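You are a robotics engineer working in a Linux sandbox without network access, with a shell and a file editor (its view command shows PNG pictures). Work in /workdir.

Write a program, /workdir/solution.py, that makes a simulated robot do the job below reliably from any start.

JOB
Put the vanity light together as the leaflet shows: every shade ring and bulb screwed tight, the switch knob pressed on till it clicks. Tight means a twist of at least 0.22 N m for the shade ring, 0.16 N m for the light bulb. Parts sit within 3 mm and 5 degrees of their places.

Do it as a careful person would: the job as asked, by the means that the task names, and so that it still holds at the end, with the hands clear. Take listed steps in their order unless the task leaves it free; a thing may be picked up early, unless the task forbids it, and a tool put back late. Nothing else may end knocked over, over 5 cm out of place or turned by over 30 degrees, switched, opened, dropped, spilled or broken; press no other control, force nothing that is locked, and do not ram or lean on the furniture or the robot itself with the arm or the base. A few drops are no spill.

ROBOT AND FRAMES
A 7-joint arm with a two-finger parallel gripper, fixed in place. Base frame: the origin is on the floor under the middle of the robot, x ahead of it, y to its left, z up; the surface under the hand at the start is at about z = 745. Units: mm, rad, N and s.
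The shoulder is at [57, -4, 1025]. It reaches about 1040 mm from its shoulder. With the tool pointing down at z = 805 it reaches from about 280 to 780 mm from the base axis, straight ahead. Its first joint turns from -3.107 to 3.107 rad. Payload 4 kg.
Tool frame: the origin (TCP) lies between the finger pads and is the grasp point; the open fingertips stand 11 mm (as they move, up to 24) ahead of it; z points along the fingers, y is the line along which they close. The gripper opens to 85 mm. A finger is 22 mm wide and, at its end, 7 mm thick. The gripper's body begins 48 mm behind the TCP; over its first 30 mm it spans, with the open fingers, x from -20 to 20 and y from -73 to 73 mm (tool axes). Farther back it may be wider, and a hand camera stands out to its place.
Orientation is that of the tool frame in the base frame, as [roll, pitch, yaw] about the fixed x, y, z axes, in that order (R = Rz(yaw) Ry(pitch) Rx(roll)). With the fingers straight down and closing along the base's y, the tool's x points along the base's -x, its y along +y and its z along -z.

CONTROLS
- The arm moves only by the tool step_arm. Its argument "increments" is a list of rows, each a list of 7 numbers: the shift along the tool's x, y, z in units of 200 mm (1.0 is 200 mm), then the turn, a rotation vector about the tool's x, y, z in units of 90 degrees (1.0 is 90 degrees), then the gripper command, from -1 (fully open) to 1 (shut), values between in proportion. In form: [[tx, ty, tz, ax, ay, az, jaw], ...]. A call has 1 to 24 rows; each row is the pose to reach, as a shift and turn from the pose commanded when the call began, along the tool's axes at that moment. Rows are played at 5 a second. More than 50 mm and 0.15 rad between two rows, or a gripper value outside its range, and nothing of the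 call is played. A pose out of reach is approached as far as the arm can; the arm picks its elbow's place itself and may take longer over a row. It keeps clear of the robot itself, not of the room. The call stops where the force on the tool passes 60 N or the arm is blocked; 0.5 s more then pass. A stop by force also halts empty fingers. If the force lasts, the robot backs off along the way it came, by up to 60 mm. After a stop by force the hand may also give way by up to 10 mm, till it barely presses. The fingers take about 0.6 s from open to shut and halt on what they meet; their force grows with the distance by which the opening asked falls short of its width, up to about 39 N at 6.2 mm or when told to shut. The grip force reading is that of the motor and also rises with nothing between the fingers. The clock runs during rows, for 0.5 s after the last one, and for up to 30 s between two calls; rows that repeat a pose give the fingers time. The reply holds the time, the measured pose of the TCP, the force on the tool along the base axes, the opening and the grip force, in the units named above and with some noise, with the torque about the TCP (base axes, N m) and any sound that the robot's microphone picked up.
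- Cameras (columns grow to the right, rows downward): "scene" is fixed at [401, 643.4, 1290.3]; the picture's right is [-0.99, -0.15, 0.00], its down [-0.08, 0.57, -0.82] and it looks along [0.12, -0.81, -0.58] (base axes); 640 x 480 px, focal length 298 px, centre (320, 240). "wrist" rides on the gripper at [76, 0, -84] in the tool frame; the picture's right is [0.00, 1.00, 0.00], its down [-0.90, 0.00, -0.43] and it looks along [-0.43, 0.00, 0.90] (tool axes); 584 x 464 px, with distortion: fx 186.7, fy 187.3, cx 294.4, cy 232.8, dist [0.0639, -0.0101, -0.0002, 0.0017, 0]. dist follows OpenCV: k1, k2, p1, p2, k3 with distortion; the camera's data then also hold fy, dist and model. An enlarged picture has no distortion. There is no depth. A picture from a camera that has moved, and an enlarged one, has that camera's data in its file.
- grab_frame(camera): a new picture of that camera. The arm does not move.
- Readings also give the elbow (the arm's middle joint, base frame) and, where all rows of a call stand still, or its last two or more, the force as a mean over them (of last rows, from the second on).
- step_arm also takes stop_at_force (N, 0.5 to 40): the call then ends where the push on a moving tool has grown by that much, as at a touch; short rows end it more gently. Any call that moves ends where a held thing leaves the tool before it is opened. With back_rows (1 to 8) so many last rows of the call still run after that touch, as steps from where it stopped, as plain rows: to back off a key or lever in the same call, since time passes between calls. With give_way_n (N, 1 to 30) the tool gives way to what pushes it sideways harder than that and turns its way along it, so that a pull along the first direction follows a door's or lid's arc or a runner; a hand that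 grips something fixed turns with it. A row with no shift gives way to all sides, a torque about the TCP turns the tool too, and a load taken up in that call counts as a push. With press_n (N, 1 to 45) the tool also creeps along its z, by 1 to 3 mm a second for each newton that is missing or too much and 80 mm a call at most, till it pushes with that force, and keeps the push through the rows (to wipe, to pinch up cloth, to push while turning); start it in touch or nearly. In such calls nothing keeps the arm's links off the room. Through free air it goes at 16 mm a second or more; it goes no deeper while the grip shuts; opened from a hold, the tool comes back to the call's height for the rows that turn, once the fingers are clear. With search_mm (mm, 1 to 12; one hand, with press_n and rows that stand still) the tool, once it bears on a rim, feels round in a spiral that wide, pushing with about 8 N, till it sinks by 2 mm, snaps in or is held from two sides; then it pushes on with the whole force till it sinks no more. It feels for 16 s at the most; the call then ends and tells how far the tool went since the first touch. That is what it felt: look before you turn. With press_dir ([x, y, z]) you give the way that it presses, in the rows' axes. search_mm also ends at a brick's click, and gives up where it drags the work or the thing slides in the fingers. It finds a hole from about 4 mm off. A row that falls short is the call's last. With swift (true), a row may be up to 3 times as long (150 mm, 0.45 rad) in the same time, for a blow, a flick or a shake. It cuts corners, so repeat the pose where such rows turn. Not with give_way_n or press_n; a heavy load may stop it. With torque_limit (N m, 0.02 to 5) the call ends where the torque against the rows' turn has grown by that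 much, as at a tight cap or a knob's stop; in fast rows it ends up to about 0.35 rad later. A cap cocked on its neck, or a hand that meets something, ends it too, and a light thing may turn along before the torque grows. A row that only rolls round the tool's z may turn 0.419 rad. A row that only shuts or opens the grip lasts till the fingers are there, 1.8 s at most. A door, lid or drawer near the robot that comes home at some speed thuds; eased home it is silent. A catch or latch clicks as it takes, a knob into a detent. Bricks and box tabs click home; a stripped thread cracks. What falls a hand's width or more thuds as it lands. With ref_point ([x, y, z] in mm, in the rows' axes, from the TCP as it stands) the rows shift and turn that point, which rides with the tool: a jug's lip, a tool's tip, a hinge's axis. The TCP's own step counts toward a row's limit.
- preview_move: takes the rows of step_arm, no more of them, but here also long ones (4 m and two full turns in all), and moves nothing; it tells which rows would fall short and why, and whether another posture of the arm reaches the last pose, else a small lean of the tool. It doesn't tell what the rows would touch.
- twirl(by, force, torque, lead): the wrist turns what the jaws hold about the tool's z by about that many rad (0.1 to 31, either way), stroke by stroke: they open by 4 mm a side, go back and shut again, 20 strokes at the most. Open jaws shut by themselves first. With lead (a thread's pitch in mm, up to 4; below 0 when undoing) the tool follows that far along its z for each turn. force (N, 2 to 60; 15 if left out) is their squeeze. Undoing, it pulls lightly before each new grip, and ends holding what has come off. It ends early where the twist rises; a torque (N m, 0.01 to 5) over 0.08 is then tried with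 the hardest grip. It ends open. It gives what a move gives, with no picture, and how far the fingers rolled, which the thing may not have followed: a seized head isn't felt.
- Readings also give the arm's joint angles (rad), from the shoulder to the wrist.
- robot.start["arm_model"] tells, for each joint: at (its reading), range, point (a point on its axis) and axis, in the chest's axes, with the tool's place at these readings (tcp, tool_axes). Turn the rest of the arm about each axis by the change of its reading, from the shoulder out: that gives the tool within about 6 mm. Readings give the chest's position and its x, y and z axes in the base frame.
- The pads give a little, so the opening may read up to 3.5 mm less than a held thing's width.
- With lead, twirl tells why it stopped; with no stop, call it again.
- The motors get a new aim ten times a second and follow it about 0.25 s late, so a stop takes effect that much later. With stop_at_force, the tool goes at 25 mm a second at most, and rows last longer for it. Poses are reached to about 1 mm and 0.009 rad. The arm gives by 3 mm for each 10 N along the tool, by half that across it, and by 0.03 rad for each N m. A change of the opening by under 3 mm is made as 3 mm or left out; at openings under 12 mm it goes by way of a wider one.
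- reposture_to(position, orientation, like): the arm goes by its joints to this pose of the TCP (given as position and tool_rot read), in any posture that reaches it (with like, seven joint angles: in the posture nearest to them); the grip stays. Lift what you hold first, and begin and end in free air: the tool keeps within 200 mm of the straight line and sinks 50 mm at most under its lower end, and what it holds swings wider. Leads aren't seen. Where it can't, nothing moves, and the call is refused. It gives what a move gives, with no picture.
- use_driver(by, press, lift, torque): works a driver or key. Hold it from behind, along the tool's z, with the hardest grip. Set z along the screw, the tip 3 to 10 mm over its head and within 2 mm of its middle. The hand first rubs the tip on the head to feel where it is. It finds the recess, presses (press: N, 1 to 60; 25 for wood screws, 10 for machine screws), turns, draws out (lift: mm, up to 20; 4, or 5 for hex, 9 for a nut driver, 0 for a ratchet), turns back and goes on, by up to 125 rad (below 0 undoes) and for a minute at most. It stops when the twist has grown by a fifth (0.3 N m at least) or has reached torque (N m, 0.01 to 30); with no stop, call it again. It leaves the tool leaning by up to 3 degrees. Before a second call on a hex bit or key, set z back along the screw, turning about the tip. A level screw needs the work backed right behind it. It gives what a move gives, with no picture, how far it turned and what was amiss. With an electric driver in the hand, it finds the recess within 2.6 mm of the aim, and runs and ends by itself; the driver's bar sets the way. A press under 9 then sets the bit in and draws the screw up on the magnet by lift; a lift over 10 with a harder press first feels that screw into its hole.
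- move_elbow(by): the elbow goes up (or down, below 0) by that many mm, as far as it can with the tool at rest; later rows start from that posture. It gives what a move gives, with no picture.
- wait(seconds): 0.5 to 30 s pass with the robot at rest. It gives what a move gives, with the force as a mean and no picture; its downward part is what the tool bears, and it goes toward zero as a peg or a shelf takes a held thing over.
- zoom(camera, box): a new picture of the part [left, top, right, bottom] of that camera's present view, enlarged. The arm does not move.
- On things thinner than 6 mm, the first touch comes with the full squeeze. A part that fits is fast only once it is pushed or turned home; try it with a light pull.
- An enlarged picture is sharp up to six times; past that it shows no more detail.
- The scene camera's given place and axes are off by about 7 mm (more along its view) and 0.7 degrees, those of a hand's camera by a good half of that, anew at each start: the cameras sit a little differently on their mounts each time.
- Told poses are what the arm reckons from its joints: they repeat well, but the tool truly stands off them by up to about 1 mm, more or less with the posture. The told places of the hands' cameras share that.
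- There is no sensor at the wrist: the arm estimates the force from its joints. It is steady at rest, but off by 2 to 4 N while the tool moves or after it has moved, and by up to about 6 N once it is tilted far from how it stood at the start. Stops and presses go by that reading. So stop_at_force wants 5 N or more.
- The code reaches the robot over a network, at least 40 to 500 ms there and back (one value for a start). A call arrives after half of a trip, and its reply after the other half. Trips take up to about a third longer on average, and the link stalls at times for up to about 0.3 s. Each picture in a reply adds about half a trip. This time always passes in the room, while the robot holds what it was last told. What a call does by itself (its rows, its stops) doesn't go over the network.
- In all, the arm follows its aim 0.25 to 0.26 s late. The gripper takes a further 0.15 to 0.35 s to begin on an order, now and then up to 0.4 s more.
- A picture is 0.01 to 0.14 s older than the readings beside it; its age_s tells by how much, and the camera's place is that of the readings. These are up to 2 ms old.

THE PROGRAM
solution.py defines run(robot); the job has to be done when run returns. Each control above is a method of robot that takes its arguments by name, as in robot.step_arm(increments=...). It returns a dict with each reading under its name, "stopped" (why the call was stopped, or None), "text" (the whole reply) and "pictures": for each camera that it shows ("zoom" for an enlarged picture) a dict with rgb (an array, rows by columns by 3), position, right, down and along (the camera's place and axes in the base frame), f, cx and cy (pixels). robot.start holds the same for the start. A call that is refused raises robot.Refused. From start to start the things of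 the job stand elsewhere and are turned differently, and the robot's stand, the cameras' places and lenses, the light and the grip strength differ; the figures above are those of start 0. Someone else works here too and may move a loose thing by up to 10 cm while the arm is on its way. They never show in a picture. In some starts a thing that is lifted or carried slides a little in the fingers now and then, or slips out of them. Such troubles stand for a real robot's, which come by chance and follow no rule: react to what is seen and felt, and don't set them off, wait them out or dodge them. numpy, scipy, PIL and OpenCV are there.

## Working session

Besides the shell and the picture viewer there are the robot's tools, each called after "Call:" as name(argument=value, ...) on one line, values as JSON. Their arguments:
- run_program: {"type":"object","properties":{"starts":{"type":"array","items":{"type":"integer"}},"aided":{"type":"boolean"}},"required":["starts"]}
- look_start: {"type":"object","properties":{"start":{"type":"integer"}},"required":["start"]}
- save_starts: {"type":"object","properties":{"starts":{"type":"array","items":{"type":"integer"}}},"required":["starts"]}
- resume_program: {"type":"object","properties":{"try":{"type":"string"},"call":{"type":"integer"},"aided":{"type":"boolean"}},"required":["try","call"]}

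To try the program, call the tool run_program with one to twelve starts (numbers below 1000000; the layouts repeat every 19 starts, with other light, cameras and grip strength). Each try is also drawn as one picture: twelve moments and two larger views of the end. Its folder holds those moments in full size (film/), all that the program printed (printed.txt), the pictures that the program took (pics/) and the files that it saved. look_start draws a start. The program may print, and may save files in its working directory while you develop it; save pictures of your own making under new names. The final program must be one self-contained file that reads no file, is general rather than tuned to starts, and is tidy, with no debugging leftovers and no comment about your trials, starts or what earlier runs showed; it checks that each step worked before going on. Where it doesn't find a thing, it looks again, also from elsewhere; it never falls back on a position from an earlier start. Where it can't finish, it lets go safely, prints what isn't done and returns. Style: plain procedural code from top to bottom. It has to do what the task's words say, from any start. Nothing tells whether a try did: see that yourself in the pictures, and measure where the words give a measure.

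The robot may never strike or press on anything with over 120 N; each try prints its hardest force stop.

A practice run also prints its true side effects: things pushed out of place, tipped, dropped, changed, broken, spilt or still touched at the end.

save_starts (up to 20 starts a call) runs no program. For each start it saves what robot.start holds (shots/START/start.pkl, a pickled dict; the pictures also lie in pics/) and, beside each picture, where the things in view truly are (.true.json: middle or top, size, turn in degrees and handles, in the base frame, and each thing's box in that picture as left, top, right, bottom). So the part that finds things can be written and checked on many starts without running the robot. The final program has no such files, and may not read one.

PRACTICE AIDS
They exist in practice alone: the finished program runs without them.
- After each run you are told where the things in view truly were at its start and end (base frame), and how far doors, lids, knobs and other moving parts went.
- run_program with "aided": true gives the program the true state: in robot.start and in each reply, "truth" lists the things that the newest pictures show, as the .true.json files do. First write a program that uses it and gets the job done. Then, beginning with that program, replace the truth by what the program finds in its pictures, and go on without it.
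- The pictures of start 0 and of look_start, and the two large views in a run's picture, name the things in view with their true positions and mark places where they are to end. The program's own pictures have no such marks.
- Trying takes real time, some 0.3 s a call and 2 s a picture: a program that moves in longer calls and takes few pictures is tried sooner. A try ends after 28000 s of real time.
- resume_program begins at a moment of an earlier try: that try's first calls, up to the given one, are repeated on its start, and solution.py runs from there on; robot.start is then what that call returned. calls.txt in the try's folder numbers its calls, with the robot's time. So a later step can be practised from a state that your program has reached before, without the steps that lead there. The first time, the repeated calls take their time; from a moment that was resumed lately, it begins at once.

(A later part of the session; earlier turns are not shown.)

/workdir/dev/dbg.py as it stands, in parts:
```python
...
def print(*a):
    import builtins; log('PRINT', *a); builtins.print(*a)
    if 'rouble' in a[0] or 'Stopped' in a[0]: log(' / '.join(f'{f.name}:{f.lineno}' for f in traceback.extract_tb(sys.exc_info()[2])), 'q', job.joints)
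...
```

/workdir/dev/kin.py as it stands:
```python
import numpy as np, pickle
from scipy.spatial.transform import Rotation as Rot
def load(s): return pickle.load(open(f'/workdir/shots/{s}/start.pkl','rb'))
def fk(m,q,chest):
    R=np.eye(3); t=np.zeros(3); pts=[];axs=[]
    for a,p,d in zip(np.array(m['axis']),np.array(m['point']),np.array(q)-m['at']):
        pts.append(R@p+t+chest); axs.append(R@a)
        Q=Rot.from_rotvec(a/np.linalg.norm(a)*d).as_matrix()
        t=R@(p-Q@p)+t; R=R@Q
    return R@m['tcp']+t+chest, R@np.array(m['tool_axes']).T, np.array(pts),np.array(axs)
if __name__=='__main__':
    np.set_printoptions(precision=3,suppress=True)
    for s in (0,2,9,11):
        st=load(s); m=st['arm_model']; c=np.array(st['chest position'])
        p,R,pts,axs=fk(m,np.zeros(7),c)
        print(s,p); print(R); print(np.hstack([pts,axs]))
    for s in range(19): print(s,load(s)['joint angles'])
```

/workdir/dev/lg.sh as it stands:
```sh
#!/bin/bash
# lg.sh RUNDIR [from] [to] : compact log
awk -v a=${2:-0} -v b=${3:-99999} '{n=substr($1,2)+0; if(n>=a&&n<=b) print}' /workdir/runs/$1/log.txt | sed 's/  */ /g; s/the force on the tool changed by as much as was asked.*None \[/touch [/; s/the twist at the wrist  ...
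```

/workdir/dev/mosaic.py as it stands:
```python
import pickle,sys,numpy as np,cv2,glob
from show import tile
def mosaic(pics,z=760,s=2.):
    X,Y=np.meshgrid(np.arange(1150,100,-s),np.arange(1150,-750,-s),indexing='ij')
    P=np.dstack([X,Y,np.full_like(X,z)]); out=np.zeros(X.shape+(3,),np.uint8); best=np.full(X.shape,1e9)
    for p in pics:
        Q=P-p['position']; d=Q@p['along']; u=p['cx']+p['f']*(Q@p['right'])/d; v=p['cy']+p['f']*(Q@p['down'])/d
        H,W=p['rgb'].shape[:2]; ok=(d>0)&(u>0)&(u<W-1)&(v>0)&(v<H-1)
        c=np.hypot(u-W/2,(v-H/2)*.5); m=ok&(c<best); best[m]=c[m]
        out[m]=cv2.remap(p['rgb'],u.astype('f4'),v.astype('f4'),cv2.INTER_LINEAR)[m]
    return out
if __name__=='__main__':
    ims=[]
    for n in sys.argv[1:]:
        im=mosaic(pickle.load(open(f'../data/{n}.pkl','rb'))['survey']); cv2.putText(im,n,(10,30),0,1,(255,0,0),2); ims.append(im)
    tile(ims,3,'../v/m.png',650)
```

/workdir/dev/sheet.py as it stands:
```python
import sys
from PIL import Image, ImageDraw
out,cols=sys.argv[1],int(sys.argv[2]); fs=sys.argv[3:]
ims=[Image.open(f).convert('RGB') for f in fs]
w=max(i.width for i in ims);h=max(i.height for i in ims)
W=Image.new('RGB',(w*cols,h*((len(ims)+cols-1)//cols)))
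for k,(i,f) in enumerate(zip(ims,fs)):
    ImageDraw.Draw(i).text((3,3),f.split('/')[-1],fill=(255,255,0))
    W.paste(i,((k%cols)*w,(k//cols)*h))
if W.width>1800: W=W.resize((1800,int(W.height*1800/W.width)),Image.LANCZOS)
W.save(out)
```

```bash
cd /workdir; dev/lg.sh 020_start38 264 | grep -v "^\S* \S* persist" | head -30 | cut -c1-170; echo; dev/lg.sh 020_start39 | cut -c1-190 | grep -v "twirl\|plan " | head -70
```

```text
[264 489s] PRINT Trouble while recovering: the ring slipped out of the fingers.
[292 526s] bring ring [(0.1, ([714., 250.]), 0), (0.0, ([508., 99.]), 0)]
[299 545s] plan ring pick [ 0.22 459.11 779.23 -0. -0. -0.25] place [ 0.12 574.75 825.34 -0. 0. -0.55]
[303 551s] spot ring 15 False moved [ 0.1 -0.04 -0.04] | true-est [-0.5 0.3 0.3] tilt 0 est 0
[310 566s] hold ring [0.74, 0.74, 0.78] [ 0.68 -0.3 -0.9 ] [0.01 0.52 0. ] | true-est [-0.2 -0. -0.4] tilt 0 est 0
[311 566s] place ring [3.25 0.4 0. ] -0.15
[315 573s] put on ring [ 0.09 -0.22 1.14]
[320 579s] inspect ring 0.63 [0. 0.04 8.97] [ 0.51 -0.63 0.02] | true-est [-0.9 0.4 0.2] tilt 0 est 1
[326 650s] twirl 14.0 None [-0.37 0.48 -5.61] 70.5
[327 689s] twirl 4.76 TIGHT [-0.17 0.08 -9.11] 70.5
[331 692s] inspect ring 0.58 [0.3 0.67 1.83] [ 0.59 -0.86 -1.9 ] | true-est [-0.5 0.6 -1.7] tilt 0 est 1
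[331 692s] bring ring [(0.0, ([714., 250.]), 1)]
[335 697s] plan ring pick [ 0.36 700.37 779.43 -0. -0. -0.15] place [ -0.15 595.08 825.34 -0. 0. -0.02]
[339 703s] spot ring 15 False moved [ 0.15 0.07 -0.14] | true-est [-0.4 -0.1 0.2] tilt 0 est 0
[346 719s] hold ring [0.71, 0.72, 0.75] [1.01 0.42 0.97] [ 0.16 0.04 -0. ] | true-est [-1.4 0.2 -0.5] tilt 0 est 0
[347 719s] place ring [-3.31 0.03 0. ] 0.13
[351 725s] put on ring [0.82 0.19 1.17]
[356 731s] inspect ring 0.64 [ 0.19 1.05 10.83] [ 0.68 -0.02 0.9 ] | true-est [-1. -0.2 -1.7] tilt 0 est 1
[362 802s] twirl 14.0 None [-1.11 0.18 -4.97] 70.5
[363 841s] twirl 4.89 TIGHT [-1.01 -0.02 -6.37] 70.5
[367 845s] inspect ring 0.58 [ 0.01 -0.05 -0.52] [ 0.86 -0.48 0.07] | true-est [ 0.1 -0.3 0.7] tilt 0 est 1
[367 845s] bring ring []
[370 850s] not where it was ring [900.95 18.34 759.84]
[370 850s] spot ring 120 True moved [-54.68 52.23 8.19] | true-est [-212.3 -0.6 29. ] tilt 0 est 90
[370 850s] PRINT Trouble: found no way to take the ring.
[370 850s] bring ring []
[373 853s] not where it was ring [846.27 70.57 768.03]
[373 853s] spot ring 120 True moved [-14.68 -35.17 0.01] | true-est [-197.6 34.6 29. ] tilt 0 est 90
[373 853s] PRINT Trouble: found no way to take the ring.
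[373 853s] bring ring []

[41 70s] stem {0: 0.8352941176470589, 2: 0.1411764705882353}
[41 70s] bring knob [(0.0, ([728., -71.]), 0)]
[52 98s] spot knob 15 False moved [ 0. 0.04 -0.33] | true-est [-0.3 0.6 0.1] tilt 0 est 0
[59 113s] hold knob [0.67, 0.69, 0.64] [-2.11 0.09 1.87] [-0.08 0.84 0. ] | true-est [2.2 1.1 1.8] tilt 0 est 1
[60 113s] place knob [0.24 0.15 0. ] 0.07
[64 118s] >> step_arm stopped in row 6: the force on the tool changed by as much as was aske None [617.8, 17.5, 812.3] [-1.0, 2.4, 0.4] 23.6
[65 124s] >> step_arm stopped in row 10: it sank and bears again, or is held from two sides; None [615.9, 18.0, 802.9] [0.3, 1.4, 2.5] 23.6
[65 124s] put on knob [-2.02 0.42 -1.71]
[70 130s] inspect knob 0.92 [-0.22 -1.01 0.04] [-0.92 -0.08 0.08] | true-est [0.9 0.4 0.9] tilt 0 est 1
[75 138s] press 20 -0.56 
[76 141s] >> step_arm None snap [616.4, 17.4, 817.8] [-9.4, -0.1, 32.3] 0.0
[76 141s] press 32 -1.56 snap
[82 148s] inspect knob 0.83 [-0.03 -0.94 -1.5 ] [-0.9 -0.05 0.04] | true-est [0.8 0.6 1.4] tilt 0 est 1
[82 148s] room ring 0.01
[82 148s] bring shade [(0.0, ([801., 597.]), 0), (0.0, ([475., 688.]), 0), (0.0, ([ 494., -132.]), 2)]
[90 161s] spot shade 15 False moved [0.38 0.49 0.18] | true-est [-0. 0.4 -0.2] tilt 0 est 0
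[97 177s] hold shade [0.35, 0.48, 0.42] [1.01 0.59 0.6 ] [-0.25 -0.06 -0.27] | true-est [-0.7 0.3 0.2] tilt 1 est 1
[98 177s] place shade [-0.05 0.06 0. ] -0.51
[102 184s] put on shade [ 0.35 0.18 -0.19]
[107 191s] inspect shade 0.71 [-0.3 0.29 0.51] [-0.05 -0.1 0.32] | true-est [-0.7 0.1 -0.6] tilt 0 est 0
[107 191s] bring shade [(0.0, ([475., 688.]), 1), (0.0, ([ 494., -132.]), 2)]
[117 206s] spot shade 15 False moved [ 0.38 0.29 -0.14] | true-est [-0.6 0.3 0. ] tilt 0 est 0
[124 222s] hold shade [0.47, 0.46, 0.59] [0.33 0.03 0.83] [-0.05 -0.43 0.08] | true-est [ 0.4 -0.6 -0.2] tilt 1 est 0
[125 222s] place shade [-0.23 -0.35 0. ] -0.47
[129 231s] put on shade [ 0.71 -0.42 -0.15]
[134 237s] inspect shade 0.57 [0.64 1.14 0.38] [ 0.51 -0.52 -0.28] | true-est [ 0.1 0.1 -0.5] tilt 0 est 1
[134 237s] bring shade [(0.0, ([ 494., -132.]), 2)]
[143 250s] spot shade 15 False moved [0.16 0.73 0.43] | true-est [ 0.1 0.2 -0.4] tilt 0 est 0
[150 266s] hold shade [0.65, 0.46, 0.53] [-1.03 0.83 0.11] [-0.38 -0.31 -0.02] | true-est [ 0.6 -0.8 -1.2] tilt 1 est 1
[151 266s] place shade [0.15 0.63 0. ] -0.19
[155 273s] put on shade [0.4 0.39 0.31]
[160 280s] inspect shade 0.51 [0.93 0.26 1.45] [-0.1 0.78 -0.35] | true-est [ 0.6 0.5 -1.5] tilt 0 est 1
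[160 280s] bring ring [(0.1, ([480., 429.]), 0), (0.0, ([482., 345.]), 1), (0.0, ([384., 231.]), 1)]
[170 294s] spot ring 15 False moved [0.37 0.25 0.08] | true-est [-0.8 0.2 -0. ] tilt 0 est 0
[177 309s] hold ring [0.72, 0.72, 0.6] [ 0.56 0. -0.92] [-0.08 0.54 0. ] | true-est [-1. 0.8 -1.1] tilt 0 est 1
[178 309s] place ring [ 0.04 -0.55 0. ] -0.29
[182 316s] put on ring [0.52 0.31 1.04]
[187 322s] inspect ring 0.74 [0.1 0.31 9.04] [ 0.76 0.04 -0.1 ] | true-est [-0.5 0.8 -0.1] tilt 0 est 1
[198 437s] inspect ring 0.55 [-0.18 0.93 0.55] [ 1.2 -0.1 3.18] | true-est [-1.1 0.5 -0.6] tilt 0 est 1
[198 437s] bring ring [(0.1, ([480., 429.]), 0), (0.1, ([384., 231.]), 2)]
[206 449s] spot ring 15 False moved [ 0.02 -0.13 -0.22] | true-est [ 0.4 -0.1 -0.1] tilt 0 est 0
[213 465s] hold ring [0.64, 0.64, 0.71] [ 0.47 0.1 -1.17] [-0.02 0.19 -0. ] | true-est [-0.8 0.2 -0.9] tilt 0 est 1
[214 465s] place ring [-0.17 0.1 0. ] -0.18
[218 472s] put on ring [ 0.53 -0.05 1.15]
[223 478s] inspect ring 0.59 [-0.01 0.02 9.15] [ 0.92 -0.2 -0.02] | true-est [ 0.1 0.6 -0.2] tilt 0 est 1
[234 590s] inspect ring 0.56 [ 0.06 -0.02 -0.23] [ 0.82 -0.73 0.02] | true-est [0.1 0.7 0.1] tilt 0 est 1
[234 590s] bring ring [(0.1, ([480., 429.]), 0)]
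[242 602s] spot ring 15 False moved [0.52 0.29 0.09] | true-est [-0.6 0.6 -0.1] tilt 0 est 0
[249 617s] hold ring [0.74, 0.74, 0.57] [ 0.62 -0.21 -0.43] [ 0.11 0.57 -0. ] | true-est [-0.7 -0.2 -1.2] tilt 0 est 1
[250 617s] place ring [0.16 0.08 0. ] -0.08
[254 623s] put on ring [-0.06 0.26 1.03]
[260 630s] inspect ring 0.72 [-0.11 -0.95 8.25] [ 0.2 0.71 -0.1 ] | true-est [-0.4 0.4 0.7] tilt 0 est 1
[271 744s] inspect ring 0.58 [-0.08 0.12 1.32] [ 0.82 0.2 -0.17] | true-est [-0.4 0.4 -1.4] tilt 0 est 1
[271 744s] bring bulb [(2.4, ([416., 329.]), 1)]
[275 749s] preview: row 6, 7, 8 (row 6: joint 6 at its end (1 is at the shoulder); short by 7.0 mm and 0.087 rad; another posture of the arm reaches the last pose)
[276 749s] preview: row 6, 7, 8 (row 6: joint 6 at its end (1 is at the shoulder); short by 7.0 mm and 0.087 rad; another posture of the arm reaches the last pose)
[277 749s] preview: row 6, 7, 8 (row 6: joint 6 at its end (1 is at the shoulder); short by 7.0 mm and 0.087 rad; another posture of the arm reaches the last pose)
[278 749s] preview: row 6, 7, 8 (row 6: joint 6 at its end (1 is at the shoulder); short by 7.0 mm and 0.087 rad; another posture of the arm reaches the last pose)
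[279 749s] preview: row 6, 7, 8 (row 6: joint 6 at its end (1 is at the shoulder); short by 7.0 mm and 0.087 rad; another posture of the arm reaches the last pose)
[280 749s] preview: row 6, 7, 8 (row 6: joint 6 at its end (1 is at the shoulder); short by 7.0 mm and 0.087 rad; another posture of the arm reaches the last pose)
[281 749s] preview: row 7, 8 (row 7: joint 6 at its end (1 is at the shoulder); short by 9.0 mm and 0.14 rad; another posture of the arm reaches the last pose)
[282 749s] preview: row 7, 8 (row 7: joint 6 at its end (1 is at the shoulder); short by 9.0 mm and 0.14 rad; another posture of the arm reaches the last pose)
[283 749s] preview: row 7, 8 (row 7: joint 6 at its end (1 is at the shoulder); short by 9.0 mm and 0.14 rad; another posture of the arm reaches the last pose)
[284 749s] preview: row 7, 8 (row 7: joint 6 at its end (1 is at the shoulder); short by 9.0 mm and 0.14 rad; another posture of the arm reaches the last pose)
[285 749s] preview: row 7, 8 (row 7: joint 6 at its end (1 is at the shoulder); short by 8.0 mm and 0.279 rad; another posture of the arm reaches the last pose)
[286 749s] preview: row 7, 8 (row 7: joint 6 at its end (1 is at the shoulder); short by 8.0 mm and 0.279 rad; another posture of the arm reaches the last pose)
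[287 749s] preview: row 6, 7, 8 (row 6: joint 6 at its end (1 is at the shoulder); short by 7.0 mm and 0.14 rad; another posture of the arm reaches the last pose)
[288 749s] preview: row 6, 7, 8 (row 6: joint 6 at its end (1 is at the shoulder); short by 7.0 mm and 0.14 rad; another posture of the arm reaches the last pose)
[294 763s] spot bulb 15 False moved [0.18 0.37 0. ] | true-est [-0.6 -0. 0.4] tilt 79 est 77
[302 781s] hold bulb [0.67, 0.7, 0.67] [0.11 0.53 0.7 ] [-0.09 1.36 0.11] | true-est [0.2 0.9 0.5] tilt 2 est 2
```

```bash
cd /workdir; dev/lg.sh 020_start39 302 | cut -c1-190 | grep -v "twirl\|plan " | head -24; echo; dev/lg.sh 020_start42 | cut -c1-170 | grep -v "twirl\|plan \|inspect\|preview" | awk '!/ring|shade/' | head -60
```

```text
[302 781s] hold bulb [0.67, 0.7, 0.67] [0.11 0.53 0.7 ] [-0.09 1.36 0.11] | true-est [0.2 0.9 0.5] tilt 2 est 2
[303 781s] place bulb [-0.21 -1.11 0. ] -0.62
[307 786s] put on bulb [-0.49 0.76 -0.12]
[312 795s] inspect bulb 0.95 [-0.9 -0.55 11.24] [ 0.05 -0.05 0.4 ] | true-est [ 0.5 0.7 -0.3] tilt 0 est 0
[323 909s] inspect bulb 0.94 [-0.94 -0.02 0.43] [-0.09 0. -0.01] | true-est [ 0.1 0.7 -0.5] tilt 0 est 0
[323 909s] bring bulb []
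[326 914s] PRINT Trouble: found no way to take the bulb.
[326 914s] persist:1374 / bring:1268 / move_aside:1232 q [0.312, 0.215, -0.099, 1.758, 0.026, 1.164, -0.033]
[326 914s] bring bulb []
[329 917s] PRINT Trouble: found no way to take the bulb.
[329 917s] persist:1374 / bring:1268 / move_aside:1232 q [0.309, 0.223, -0.099, 1.744, 0.024, 1.182, -0.019]
[329 917s] bring bulb []
[332 920s] PRINT Trouble: found no way to take the bulb.
[332 920s] persist:1374 / bring:1268 / move_aside:1232 q [0.307, 0.22, -0.099, 1.749, 0.023, 1.175, -0.016]
[332 920s] bring bulb []
[335 923s] PRINT Trouble: found no way to take the bulb.
[335 923s] persist:1374 / bring:1268 / move_aside:1232 q [0.304, 0.218, -0.098, 1.749, 0.019, 1.173, -0.019]
[335 923s] bring bulb []
[338 926s] PRINT Trouble: found no way to take the bulb.
[338 926s] persist:1374 / bring:1268 / move_aside:1232 q [0.309, 0.222, -0.099, 1.744, 0.024, 1.183, -0.019]
[338 926s] bring bulb []
[341 929s] PRINT Trouble: found no way to take the bulb.
[341 929s] persist:1374 / bring:1268 / move_aside:1232 q [0.311, 0.22, -0.099, 1.747, 0.026, 1.175, -0.028]
[341 929s] bring bulb []

[41 67s] stem {0: 0.7647058823529411, 2: 0.17647058823529413}
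[52 95s] spot knob 15 False moved [-0.8 -0.92 -0.2 ] | true-est [0.9 1. 1.5] tilt 0 est 0
[59 108s] hold knob [0.52, 0.63, 0.49] [ 7.12 0.73 -8.72] [ 0.03 -20.54 0.01] | true-est [-5.3 1.5 -8. ] tilt 1 est 21
[60 108s] place knob [-0.03 0.05 0. ] -0.06
[60 108s] PRINT Trouble: the knob cannot be placed as it is held.
[64 116s] >> step_arm None thud [375.0, -212.6, 1082.7] [-1.1, 0.4, -0.6] 85.0
[93 165s] spot knob 15 False moved [-0.01 0.09 -0.15] | true-est [ 1.4 -0.3 1.5] tilt 0 est 0
[100 179s] hold knob [0.57, 0.61, 0.49] [-2.14 -0.18 1.91] [ 0.01 1. -0. ] | true-est [ 3.2 -0. 3.3] tilt 0 est 1
[101 179s] place knob [0.15 0.25 0. ] -0.01
[105 184s] >> step_arm stopped in row 6: the force on the tool changed by as much as was aske None [593.3, -130.5, 810.5] [-0.9, 1.2, 1.3] 23.4
[106 188s] >> step_arm stopped in row 10: it sank and bears again, or is held from two sides; None [591.7, -130.7, 804.4] [-0.6, 1.0, 0.5] 23.4
[106 188s] put on knob [-1.1 -0.09 1.91]
[116 201s] press 20 0.59 thud
[117 204s] >> step_arm None snap [591.1, -130.6, 817.3] [-11.5, 2.4, 32.2] 0.0
[117 204s] press 32 -0.61 thudsnap
[123 210s] room bulb 0.0
[197 333s] >> step_arm stopped in row 16: the force on the tool changed by as much as was ask None [564.3, -88.1, 830.4] [-1.0, 0.7, 2.3] 2.8
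[328 810s] spot bulb 15 False moved [ 0.12 -0.13 -1.04] | true-est [1.1 0.9 0.7] tilt 0 est 0
[335 824s] hold bulb [0.79, 0.79, 0.77] [-0.07 0.03 0.06] [ 0.06 -0.27 0. ] | true-est [0.6 0.4 0.9] tilt 0 est 0
[336 824s] place bulb [-0.37 -0.03 0. ] 0.02
[340 829s] >> step_arm stopped in row 7: the force on the tool changed by as much as was aske None [598.1, -38.4, 868.8] [-0.2, 0.5, 0.2] 46.5
[340 829s] put on bulb [ 0.1 -0.03 0.13]
[366 958s] spot bulb 15 False moved [1.1 2.3 0.08] | true-est [ 2.5 -2.6 1. ] tilt 79 est 78
[371 962s] spot bulb 15 False moved [-0.69 -0.35 0.15] | true-est [-1.9 0.5 0.9] tilt 79 est 78
[378 965s] spot bulb 15 False moved [ 0.84 0.39 -0.04] | true-est [ 2.1 -2.6 0.7] tilt 79 est 79
[383 969s] spot bulb 15 False moved [-0.83 -0.02 0.03] | true-est [ 6.2 -3.3 0.9] tilt 79 est 78
[383 969s] PRINT Trouble: the bulb does not stay put.
[395 988s] spot bulb 15 False moved [-0.42 -0.58 -0.29] | true-est [ 6. -2.6 1.2] tilt 79 est 78
[403 1005s] hold bulb [0.84, 0.8, 0.71] [ 0.01 -0.16 -0.21] [-0. -0.01 -0. ] | true-est [4.6 5.2 1.2] tilt 18 est 1
[404 1005s] place bulb [ 2.46 -1.07 0. ] -0.03
[408 1011s] >> step_arm stopped in row 6: the force on the tool changed by as much as was aske None [621.2, 121.1, 878.8] [-0.6, -1.1, 2.6] 45.5
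[408 1011s] put on bulb [-0.72 -0.73 11.68]
[412 1015s] hold bulb [0.79, 0.72, 0.73] [ 0.01 -0.03 -0. ] [-0. 0.02 -0. ] | true-est [3.9 4.7 1.5] tilt 17 est 0
[413 1015s] place bulb [0.24 0.06 0. ] 0.13
[417 1021s] >> step_arm stopped in row 6: the force on the tool changed by as much as was aske None [622.3, 122.5, 878.9] [-2.3, 1.5, 1.4] 45.5
[418 1038s] put on bulb [-4.43 -1.98 10.59]
[423 1043s] hold bulb [0.82, 0.68, 0.73] [ 0.03 -0.12 -0.22] [-0. 0.01 -0. ] | true-est [5. 4.1 1.4] tilt 17 est 0
[424 1043s] place bulb [-0.15 -0.04 0. ] 0.3
[428 1049s] >> step_arm stopped in row 5: the force on the tool changed by as much as was aske None [621.8, 121.3, 878.7] [-1.0, -0.9, 1.3] 45.8
[429 1063s] put on bulb [ 0.64 8.63 12.78]
[434 1068s] hold bulb [0.82, 0.83, 0.86] [ 0. -0.01 -0.04] [-0. -0.01 -0. ] | true-est [5.2 3.5 1.4] tilt 17 est 0
[435 1068s] place bulb [0.04 0.09 0. ] 0.19
[439 1073s] >> step_arm stopped in row 5: the force on the tool changed by as much as was aske None [622.3, 121.8, 878.6] [2.0, 0.7, 1.9] 45.8
[440 1090s] put on bulb [-4.11 -1.74 10.71]
[442 1093s] PRINT Trouble: the bulb does not go on.
[446 1100s] hold bulb [0.84, 0.8, 0.75] [-0.14 -0.01 0.06] [-0. 0.02 -0. ] | true-est [ 5.6 -1.8 -0.2] tilt 77 est 79
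[457 1118s] not where it was bulb [455.64 347.06 768.73]
[457 1118s] spot bulb 120 False moved [-8.07 3.03 -1.68] | true-est [0.7 1.7 1.9] tilt 79 est 77
[462 1124s] spot bulb 15 False moved [-0.31 0.94 0.09] | true-est [1. 0.7 1.7] tilt 79 est 78
[470 1142s] hold bulb [0.82, 0.79, 0.7] [0.04 0.12 0.39] [-0.15 -0.09 0.12] | true-est [-0.7 2.2 0. ] tilt 1 est 1
[471 1142s] place bulb [ 2.19 -0.42 0. ] 0.41
[475 1146s] put on bulb [-0.14 0.03 0.61]
[499 1267s] spot bulb 15 False moved [-0.18 -0.16 -0.36] | true-est [0.7 1.2 1.2] tilt 79 est 79
[507 1285s] hold bulb [0.58, 0.28, 0.6] [-1.42 0.26 1.22] [-0.01 -0.89 0.06] | true-est [-1.6 1.5 -1.1] tilt 0 est 1
[508 1285s] place bulb [ 1.75 -1.64 0. ] 0.75
[512 1289s] put on bulb [-0.83 1.36 2.26]
[532 1408s] PRINT The vanity light is assembled.
[532 1408s] end; real 1412 cpu 48
```

```bash
cd /workdir; for s in 40 41 42 43; do echo == $s; dev/lg.sh 020_start$s | grep "hold \(shade\|ring\|knob\)\|put on \(shade\|knob\)" | cut -d' ' -f1,3- ; done; dev/lg.sh 020_start43 300 | grep -v "twirl\|plan \|inspect\|preview\|persist" | cut -c1-150
```

```text
== 40
[59 hold knob [0.64, 0.69, 0.64] [-2.36 -0.26 2.85] [ 0.06 1.14 -0. ] | true-est [ 1.6 -0.6 2.1] tilt 0 est 1
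[65 put on knob [ 1.31 2.54 -3.68]
[117 hold shade [0.47, 0.47, 0.36] [-0.1 0.11 0.47] [-0.13 0.03 -0.15] | true-est [-0.8 0.7 0.5] tilt 1 est 0
[122 put on shade [ 0.48 0.24 -0.39]
[142 hold shade [0.51, 0.51, 0.36] [ 0.08 -0.59 -0.02] [0.12 0.13 0.17] | true-est [ 0.3 -0.7 -0.7] tilt 0 est 0
[147 put on shade [0.5 0.15 0.1 ]
[167 hold shade [0.46, 0.39, 0.5] [ 1.24 -0.15 2.8 ] [-0.16 -0.56 0.29] | true-est [-0.2 -1.6 1.8] tilt 1 est 1
[172 put on shade [-0.25 0.44 -2.02]
[192 hold ring [0.77, 0.73, 0.74] [-0.37 -0.3 -0.9 ] [-0.2 0.3 0. ] | true-est [-0.8 -1.7 -0.8] tilt 0 est 0
[228 hold ring [0.78, 0.78, 0.75] [ 0.44 -0.61 -0.76] [-0.02 0.69 0. ] | true-est [-0.1 -1.3 -0.8] tilt 0 est 1
[264 hold ring [0.78, 0.78, 0.47] [ 0.79 -0.74 -0.62] [ 0.14 0.36 -0. ] | true-est [-1. -1.1 -0.7] tilt 0 est 0
== 41
[58 hold knob [0.62, 0.61, 0.62] [-1.05 0.11 1.65] [ 0.04 -1.71 -0. ] | true-est [ 1.1 -0.7 1.3] tilt 0 est 1
[64 put on knob [-1.34 0.72 -2.34]
[97 hold shade [0.38, 0.36, 0.47] [-0.78 -0.3 4.59] [-0.18 4.7 0.13] | true-est [ 2.9 1.3 -1.4] tilt 1 est 5
[102 put on shade [-1.23 -0.2 2.33]
[122 hold shade [0.33, 0.33, 0.35] [-0.17 -0.03 -0.13] [ 0.48 0.15 -0.15] | true-est [-0.1 0.7 -0.2] tilt 1 est 1
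[127 put on shade [ 0.47 0.45 -0.54]
[149 hold shade [0.29, 0.41, 0.37] [ 1.6 -0.19 0.28] [ 0.26 -0.32 -0. ] | true-est [-0.2 0.6 -0. ] tilt 1 est 0
[154 put on shade [ 0.32 0.06 -0.62]
[174 hold ring [0.74, 0.74, 0.75] [ 1.26 -0.25 -0.68] [-0.05 0.17 0. ] | true-est [-0.4 -0.4 -0.9] tilt 1 est 1
[210 hold ring [0.75, 0.74, 0.74] [ 1.13 0.34 -0.81] [-0.15 0.38 0. ] | true-est [-0.1 -0.7 -1.3] tilt 0 est 1
[246 hold ring [0.75, 0.75, 0.61] [ 0.66 -0.05 -0.78] [0.01 0.37 0. ] | true-est [-0.9 -0.3 -1.8] tilt 0 est 1
== 42
[59 hold knob [0.52, 0.63, 0.49] [ 7.12 0.73 -8.72] [ 0.03 -20.54 0.01] | true-est [-5.3 1.5 -8. ] tilt 1 est 21
[100 hold knob [0.57, 0.61, 0.49] [-2.14 -0.18 1.91] [ 0.01 1. -0. ] | true-est [ 3.2 -0. 3.3] tilt 0 est 1
[106 put on knob [-1.1 -0.09 1.91]
[139 hold shade [0.36, 0.49, 0.51] [-0.51 0.11 -1.52] [0.46 0.14 0.03] | true-est [-0.2 1.4 0.8] tilt 1 est 0
[144 put on shade [0.27 0.59 0.65]
[167 hold shade [0.35, 0.43, 0.46] [-2.34 -0.39 3.44] [ 0.12 -0.13 0.1 ] | true-est [0.2 0.2 4.1] tilt 0 est 0
[172 put on shade [-0.38 -0.16 -2.44]
[192 hold shade [0.35, 0.47, 0.37] [ 0.22 -0.52 -3.97] [-0.21 -0.25 -0.05] | true-est [ 0.3 2.4 -1.4] tilt 1 est 0
[197 put on shade [-0.47 -0.75 3.7 ]
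[201 hold shade [0.45, 0.5, 0.45] [-1.95 -0.9 4.23] [ 0.45 -0.07 -0.13] | true-est [ 0.2 -0.5 2.3] tilt 1 est 1
[206 put on shade [ 0.08 -0.6 -0.36]
[226 hold ring [0.76, 0.76, 0.71] [ 0.64 0.39 -1.26] [-0.1 0.51 0. ] | true-est [-0.6 0.7 0. ] tilt 0 est 1
[262 hold ring [0.73, 0.73, 0.71] [ 0.64 -0.01 -1.23] [ 0.1 0.4 -0. ] | true-est [-0. 0.7 0.6] tilt 0 est 0
[298 hold ring [0.68, 0.68, 0.61] [ 1.2 -0.11 -1.06] [ 0.12 0.62 -0. ] | true-est [-0.1 0.8 0.3] tilt 1 est 1
== 43
[59 hold knob [0.72, 0.71, 0.67] [-1.97 0.25 2.25] [ 0.06 1.18 -0. ] | true-est [ 1.9 -0.3 2.1] tilt 1 est 1
[65 put on knob [-1.76 -0.14 -1.83]
[98 hold shade [0.44, 0.63, 0.61] [-0.01 -0.45 4.51] [ 0.27 0.45 -0.07] | true-est [ 0. -0.5 -1.5] tilt 1 est 0
[103 put on shade [ 0.84 -0.13 1.23]
[123 hold shade [0.41, 0.57, 0.41] [ 1.94 -0.41 -0.34] [0.3 0.21 0.3 ] | true-est [ 0.4 0. -0.6] tilt 1 est 0
[128 put on shade [0.73 0.16 0.34]
[149 hold shade [0.32, 0.44, 0.42] [ 1.03 -0.37 2.1 ] [ 0.08 -0.63 0.18] | true-est [-0.6 -0.6 2. ] tilt 1 est 1
[154 put on shade [ 0.44 -0.02 -1.76]
[174 hold ring [0.68, 0.68, 0.6] [ 0.62 -0.13 -0.74] [-0.06 0.5 -0. ] | true-est [-0.7 -0.8 -1.5] tilt 1 est 0
[210 hold ring [0.82, 0.82, 0.79] [ 0.16 -0.43 -0.63] [-0.06 0.53 0. ] | true-est [-1.3 -0.9 -1.2] tilt 0 est 1
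[246 hold ring [0.72, 0.72, 0.71] [ 0.49 0.34 -0.55] [ 0.12 0.74 -0. ] | true-est [-1.2 0.2 -0.6] tilt 0 est 1
[303 964s] bring bulb [(4.1, ([479., 203.]), 1), (2.6, ([390., -91.]), 1)]
[311 979s] spot bulb 15 False moved [-0.12 -0.33 -0.15] | true-est [4. 1.7 0.4] tilt 79 est 78
[316 984s] spot bulb 15 False moved [0.33 0.21 0.08] | true-est [7.1 3. 0.3] tilt 79 est 78
[321 990s] spot bulb 15 False moved [0.43 0.05 0.04] | true-est [3.6 1.5 0.1] tilt 79 est 78
[326 995s] spot bulb 15 False moved [-0.27 -0.19 -0.13] | true-est [9. 4.5 0.4] tilt 79 est 78
[326 995s] PRINT Trouble: the bulb does not stay put.
[328 1001s] bring bulb [(4.1, ([479., 203.]), 1), (2.6, ([390., -91.]), 1)]
[336 1015s] spot bulb 15 False moved [-0.19 0.03 -0. ] | true-est [13. 8.9 0.4] tilt 79 est 78
[341 1021s] spot bulb 15 False moved [0.08 0.14 0.35] | true-est [ 0. 0.5 -0.2] tilt 79 est 79
[346 1028s] spot bulb 15 False moved [ 0.21 -0.25 -0.12] | true-est [3.9 1.9 0.3] tilt 79 est 77
[351 1034s] spot bulb 15 False moved [-0.36 0.34 -0.08] | true-est [9.2 4.3 0.2] tilt 79 est 78
[351 1034s] PRINT Trouble: the bulb does not stay put.
[353 1039s] bring bulb [(4.1, ([479., 203.]), 1), (2.6, ([390., -91.]), 1)]
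[361 1054s] spot bulb 15 False moved [ 0.23 -0.23 -0.21] | true-est [11.7 7.2 0.5] tilt 79 est 78
[366 1059s] spot bulb 15 False moved [-0.15 0.5 0.4 ] | true-est [ 0. 0.2 -0.2] tilt 79 est 79
[371 1066s] spot bulb 15 False moved [ 0.14 -0.49 -0.22] | true-est [3.8 1.6 0.3] tilt 79 est 78
[376 1072s] spot bulb 15 False moved [-0.14 0.13 -0.04] | true-est [-1.8 0.5 0.3] tilt 79 est 78
[376 1072s] PRINT Trouble: the bulb does not stay put.
[378 1077s] bring bulb [(4.1, ([479., 203.]), 1), (2.6, ([390., -91.]), 1)]
[389 1096s] spot bulb 15 False moved [-0.04 -0.42 0.03] | true-est [-0.1 1.1 0.7] tilt 79 est 77
[396 1114s] hold bulb [0.57, 0.66, 0.46] [0.59 0.11 0.26] [ 0.17 3.08 -0.21] | true-est [ 0.4 -0.2 -0.2] tilt 2 est 3
[397 1114s] place bulb [-0.22 0.26 0. ] 0.0
[401 1122s] put on bulb [0.03 0.07 0.06]
[417 1240s] bring bulb [(4.1, ([479., 203.]), 0)]
[425 1253s] spot bulb 15 False moved [ 0.56 0.24 -0.01] | true-est [ 0. -0.2 0.2] tilt 79 est 78
[432 1271s] hold bulb [0.81, 0.76, 0.77] [-0.06 -0.34 0.97] [-0.02 -0.58 -0.05] | true-est [ 0.4 -0.1 -0.4] tilt 1 est 1
[433 1271s] place
[433 1271s] PRINT Trouble: the place for the bulb cannot be made out.
[437 1283s] hold bulb [0.75, 0.78, 0.73] [ 0.1 -0.01 -0.22] [-0.03 0.13 -0.1 ] | true-est [ 0.3 0.5 -0.6] tilt 79 est 79
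[442 1293s] bring bulb [(2.1, ([ 535., -229.]), 0)]
[446 1302s] not where it was bulb [ 535.1 -229.25 768.71]
[446 1302s] spot bulb 120 False moved [ 3.21 -8.54 -0.24] | true-est [0. 0.2 0.4] tilt 79 est 78
[451 1311s] spot bulb 15 False moved [-0.14 -0.33 -0.06] | true-est [0.1 0.5 0.2] tilt 79 est 78
[459 1333s] hold bulb [0.56, 0.5, 0.63] [-0.43 -0.2 0.59] [ 0.03 -3.59 -0.04] | true-est [-1.1 0.9 -0.6] tilt 0 est 4
[460 1333s] place bulb [-0.34 0.23 0. ] -0.04
[464 1340s] put on bulb [ 1.06 -1.03 -0.26]
[482 1464s] PRINT The vanity light is assembled.
[482 1464s] end; real 1302 cpu 40
```

```bash
cd /workdir; ls runs/020_start43/pics | head -8; ls runs/020_start43/pics | wc -l; grep -c zoom runs/020_start43/calls.txt; cat runs/020_start43/pics/$(ls runs/020_start43/pics | grep zoom | grep json | head -1); grep -n zoom runs/020_start43/calls.txt | awk '{print NR":"$1}' | tr '\n' ' '; du -sh runs; df -h . | tail -1
```

```text
000_scene.json
000_scene.png
000_wrist.json
000_wrist.png
005_zoom.json
005_zoom.png
008_zoom.json
008_zoom.png
192
94
{"position": [122.9, 451.9, 1215.0], "right": [0.9899, -0.1417, 0.0015], "down": [-0.1284, -0.8927, 0.4319], "along": [-0.0599, -0.4278, -0.9019], "f": 386.0, "cx": 297.4, "cy": 417.8, "age_s": 0.036}1:4:4 2:6:6 3:8:8 4:10:10 5:12:12 6:14:14 7:16:16 8:18:18 9:20:20 10:22:22 11:26:26 12:27:27 13:30:30 14:31:31 15:35:35 16:38:38 17:41:41 18:47:47 19:52:52 20:59:59 21:60:60 22:70:70 23:82:82 24:86:86 25:91:91 26:98:98 27:99:99 28:108:108 29:111:111 30:116:116 31:123:123 32:124:124 33:133:133 34:137:137 35:142:142 36:149:149 37:150:150 38:159:159 39:162:162 40:167:167 41:174:174 42:175:175 43:184:184 44:195:195 45:198:198 46:203:203 47:210:210 48:211:211 49:220:220 50:231:231 51:234:234 52:239:239 53:246:246 54:247:247 55:256:256 56:267:267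 57:270:270 58:275:275 59:282:282 60:283:283 61:292:292 62:303:303 63:306:306 64:311:311 65:316:316 66:321:321 67:326:326 68:331:331 69:336:336 70:341:341 71:346:346 72:351:351 73:356:356 74:361:361 75:366:366 76:371:371 77:376:376 78:383:383 79:389:389 80:396:396 81:397:397 82:406:406 83:417:417 84:420:420 85:425:425 86:432:432 87:433:433 88:437:437 89:446:446 90:451:451 91:459:459 92:460:460 93:469:469 94:480:480 1.1G	runs
/dev/vda        252G  2.8G   79G   4% /
```

```bash
cd /workdir; cat > dev/zp.py <<'E'
import sys,glob,os
def zooms(run):
    calls=[int(l.split()[0]) for l in open(f'/workdir/runs/{run}/calls.txt') if l.split()[-1]=='zoom']
    return dict(zip(calls,sorted(glob.glob(f'/workdir/runs/{run}/pics/*_zoom.png'),key=lambda p:int(os.path.basename(p).split('_')[0]))))
if __name__=='__main__':
    z=zooms(sys.argv[1]); print(' '.join(z[int(c)] for c in sys.argv[2:]))
E
python3 dev/sheet.py v/a.jpg 4 $(python3 dev/zp.py 020_start43 311 316 336 341 389) runs/020_start43/d433* $(python3 dev/zp.py 020_start42 366 383 395) runs/020_start42/d403* runs/020_start42/d059* runs/020_start42/d100*
```

```text
(no output)
```

View /workdir/v/a.jpg

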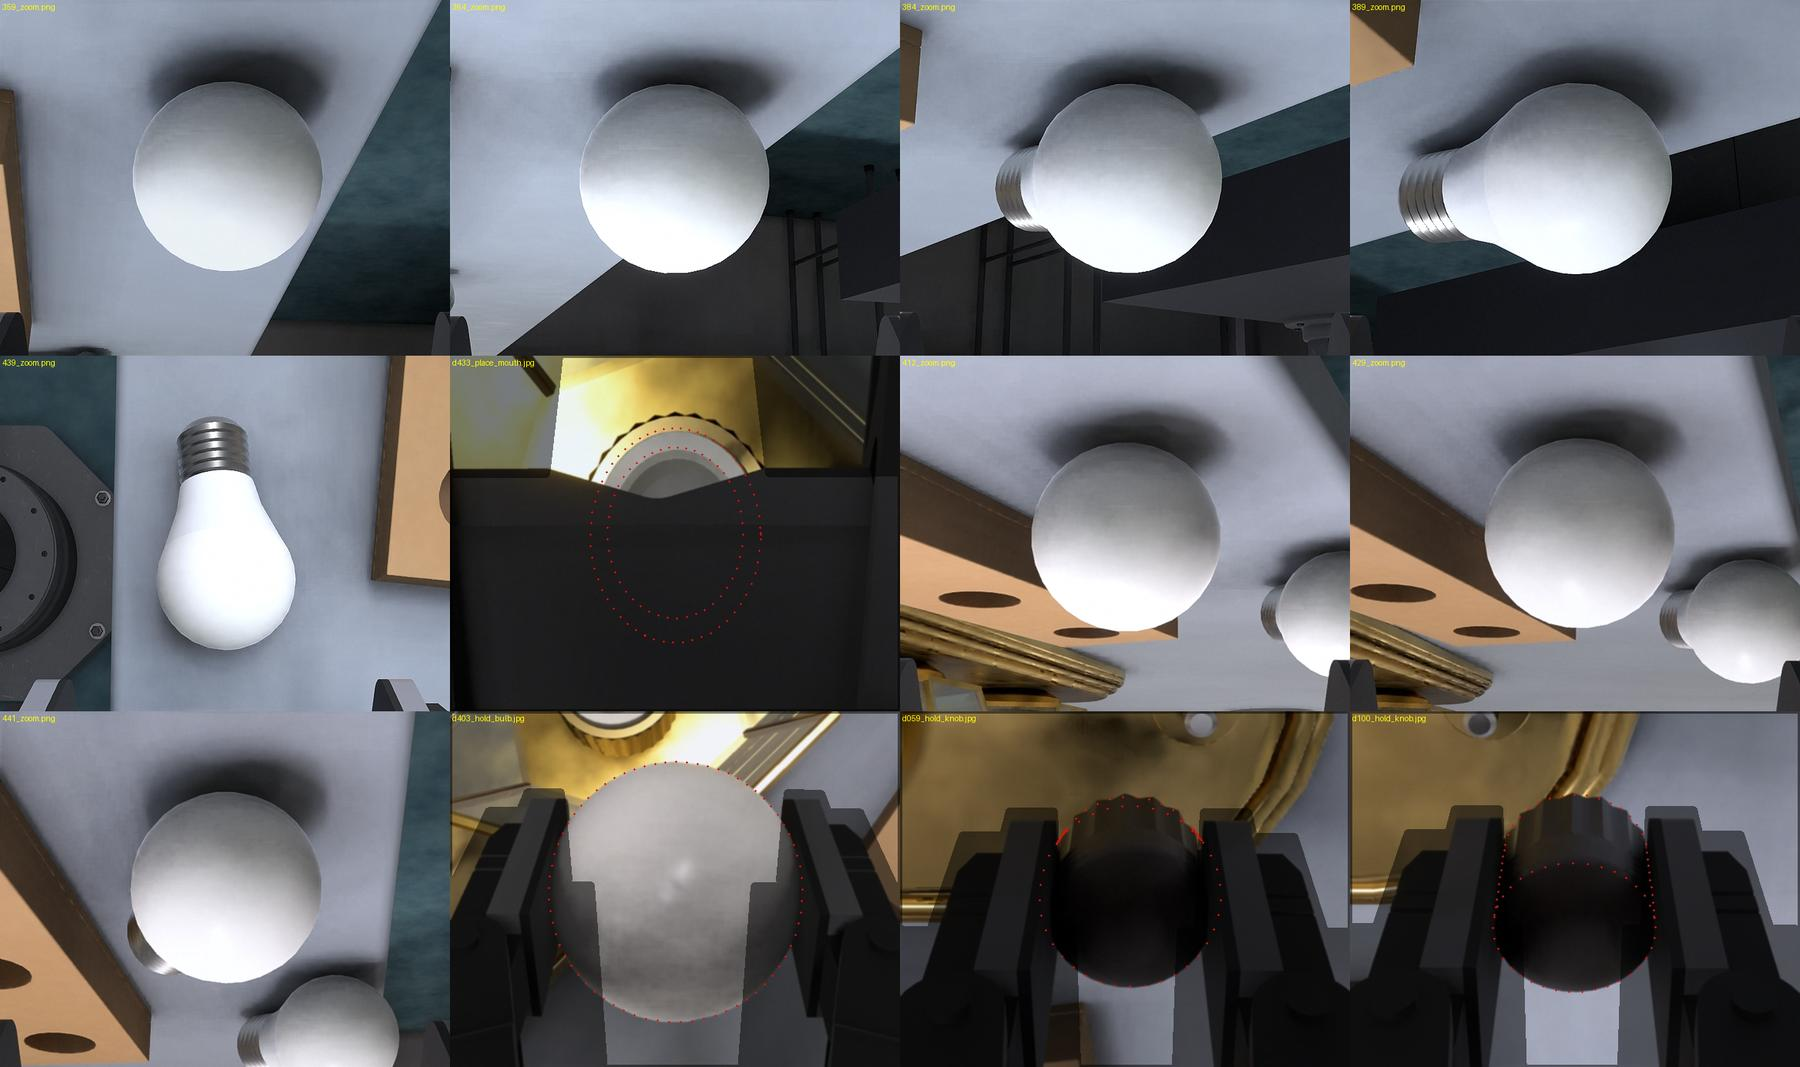

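```bash
cd /workdir
cat dev/t6.py; cat dev/t1.py; python3 dev/mosaic.py 20 2>&1 | tail -2; cat dev/mosaic.py | tail -5
```

```text
import pickle,time,sys
exec(''.join(open(f'p{i}.py').read() for i in range(5)))
np.set_printoptions(precision=2,suppress=True,linewidth=170)
# check analytic joints against the arm model
import types; exec(open('base.py').read().replace('def project','def project_'),g:={}); d=pickle.load(open('../data/33.pkl','rb')); g['A'].robot=types.SimpleNamespace(start=d['start'])
job.shoulder=np.array([60,0,1025.])
for v in ((.3,500,850,0,0,1.),(.3,600,850,.4,-.3,-2.),(-.5,450,800,-.2,-.9,.3)):
    P=from_polar(*v); q=joint_angles(P); p,R,_,_=g['fk'](q); print(polar(P),q,p-P[:3,3],np.degrees(angle_between(P,frame(p,R))))
import pickle,time,sys
exec(open('p0.py').read()+open('p2.py').read()+open('p3.py').read())
from show import tile
np.set_printoptions(precision=2,suppress=True,linewidth=170)
STARTS=[19,20,21,22,23,24,25,26,27,47,29,30,31,32,33,34,35,36,37]
def load(n):
    d=pickle.load(open(f'../data/{n}.pkl','rb')); job.mount=frame(CAMERA_PLACE,CAMERA_AXES); job.table=745.
    def cv(p):
        q=as_picture(p,p['p2'],85.); q.rgb=p['rgb']; return q
    return [cv(p) for p in d['survey']],[cv(p) for p in d['calib']],[(t,cv(p)) for t,p in d['close']],d['truth']
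def draw(pic,kind,pose,im=None):
    im=pic.rgb.copy() if im is None else im
    e=outline(kind,pose,camera(pic)[:3,3],2.)
    for u in project(pic,placed(pose,e[:,:3])): cv2.circle(im,tuple(int(round(v)) for v in np.clip(u,-999,999)),1,(255,0,0),-1)
    return im
def truebar(T):
    b=[t for t in T if t['name']=='lamp bar'][0]; return shift(*b['centre'][:2],745)@turn(z=radians(b['yaw']))
                          ~~~~^^^^^^^^^^^^^^^^^^^^^^^^^
FileNotFoundError: [Errno 2] No such file or directory: '../data/20.pkl'
if __name__=='__main__':
    ims=[]
    for n in sys.argv[1:]:
        im=mosaic(pickle.load(open(f'../data/{n}.pkl','rb'))['survey']); cv2.putText(im,n,(10,30),0,1,(255,0,0),2); ims.append(im)
    tile(ims,3,'../v/m.png',650)
```

```bash
cd /workdir/dev; ls ../data; cat t4.py; grep -n "self\|def " kin.py | head -30; grep -n "def fk" -A14 base.py
```

```text
19.pkl
20.pkl
21.pkl
22.pkl
23.pkl
24.pkl
25.pkl
26.pkl
27.pkl
29.pkl
30.pkl
31.pkl
32.pkl
33.pkl
34.pkl
35.pkl
36.pkl
37.pkl
47.pkl
cal.pkl
exec(open('t1.py').read())
C=pickle.load(open('../data/cal.pkl','rb'))
NM={'shade':'glass shade','ring':'shade ring','knob':'switch knob','bulb':'light bulb','holder':'bulb holder'}
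job.shoulder=np.array([60,0,1025.])
def tpose(t):
    if t['name']!='light bulb': return t['centre'][:2],None
    return t['centre'][:2],t
for k in SURE: SURE[k]=0.05
for n in [int(a) for a in sys.argv[1:]] or STARTS:
    sv,cal,cl,T=load(n); job.mount,job.bar=C[n]; job.table=job.bar[2,3]; job.holder=None
    t0=time.time(); taken=[]; msg=''
    for kind,cnt in (('holder',1),('shade',3),('ring',3),('bulb',3),('knob',1)):
        f=search(kind,sv,job.bar,(650,400),cnt+1,taken); tr=[t for t in T if t['name']==NM[kind]]
        sc=[settle(kind,q,sv)[1] for q in f]
        ce=[(q@shift(z=-18) if kind=='bulb' else q)[:2,3] for q in f[:cnt]]
        err=max(min(norm(c-t['centre'][:2]) for c in ce) for t in tr)
        msg+=f" {kind} {min(sc[:cnt]):.2f}/{(sc+[0])[cnt]:.2f} e{err:.1f}"
        if kind=='bulb': msg+=str([round(np.degrees(tilt(q))) for q in f[:3]])
        if kind=='holder': job.holder=f[0]
        else: taken+=[SimpleNamespace(kind=kind,pose=q) for q in f[:cnt]]
    L=find_leaflet(sv); t=[t for t in T if t['name']=='leaflet']
    if L is None: msg+=' NO LEAFLET'
    elif t: msg+=f" leaf {placed(inv(L),t[0]['centre'])[:2].round()} {np.degrees(heading(L))-90-t[0]['yaw']:.0f} {fit('leaflet',L,sv,FLAT)[1]:.2f}"
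    print(n,'%.0fs'%(time.time()-t0),msg,flush=True)
3:def load(s): return pickle.load(open(f'/workdir/shots/{s}/start.pkl','rb'))
4:def fk(m,q,chest):
37:def fk(q):
38-    m=A.robot.start['arm_model']; chest=np.array(A.robot.start['chest position'])
39-    R=np.eye(3); t=np.zeros(3); pts=[];axs=[]
40-    for a,p,d in zip(np.array(m['axis']),np.array(m['point']),np.array(q)-m['at']):
41-        pts.append(R@p+t+chest); axs.append(R@a)
42-        Q=Rot.from_rotvec(a/np.linalg.norm(a)*d).as_matrix()
43-        t=R@(p-Q@p)+t; R=R@Q
44-    return R@m['tcp']+t+chest, R@np.array(m['tool_axes']).T, np.array(pts),np.array(axs)
45-def ik(p,R,q=None):
46-    if q is None: q=np.array([-np.arctan2(p[1],p[0]-60),0.6,0,1.2,0,1.2,0])
47-    q=np.array(q,float); W=np.array([1,1,0.02,1,1,1,1.])
48-    for i in range(100):
49-        pp,RR,pts,axs=fk(q)
50-        e=np.r_[(p-pp)/300,Rot.from_matrix(R@RR.T).as_rotvec()]
51-        if np.abs(e).max()<1e-4: break
```

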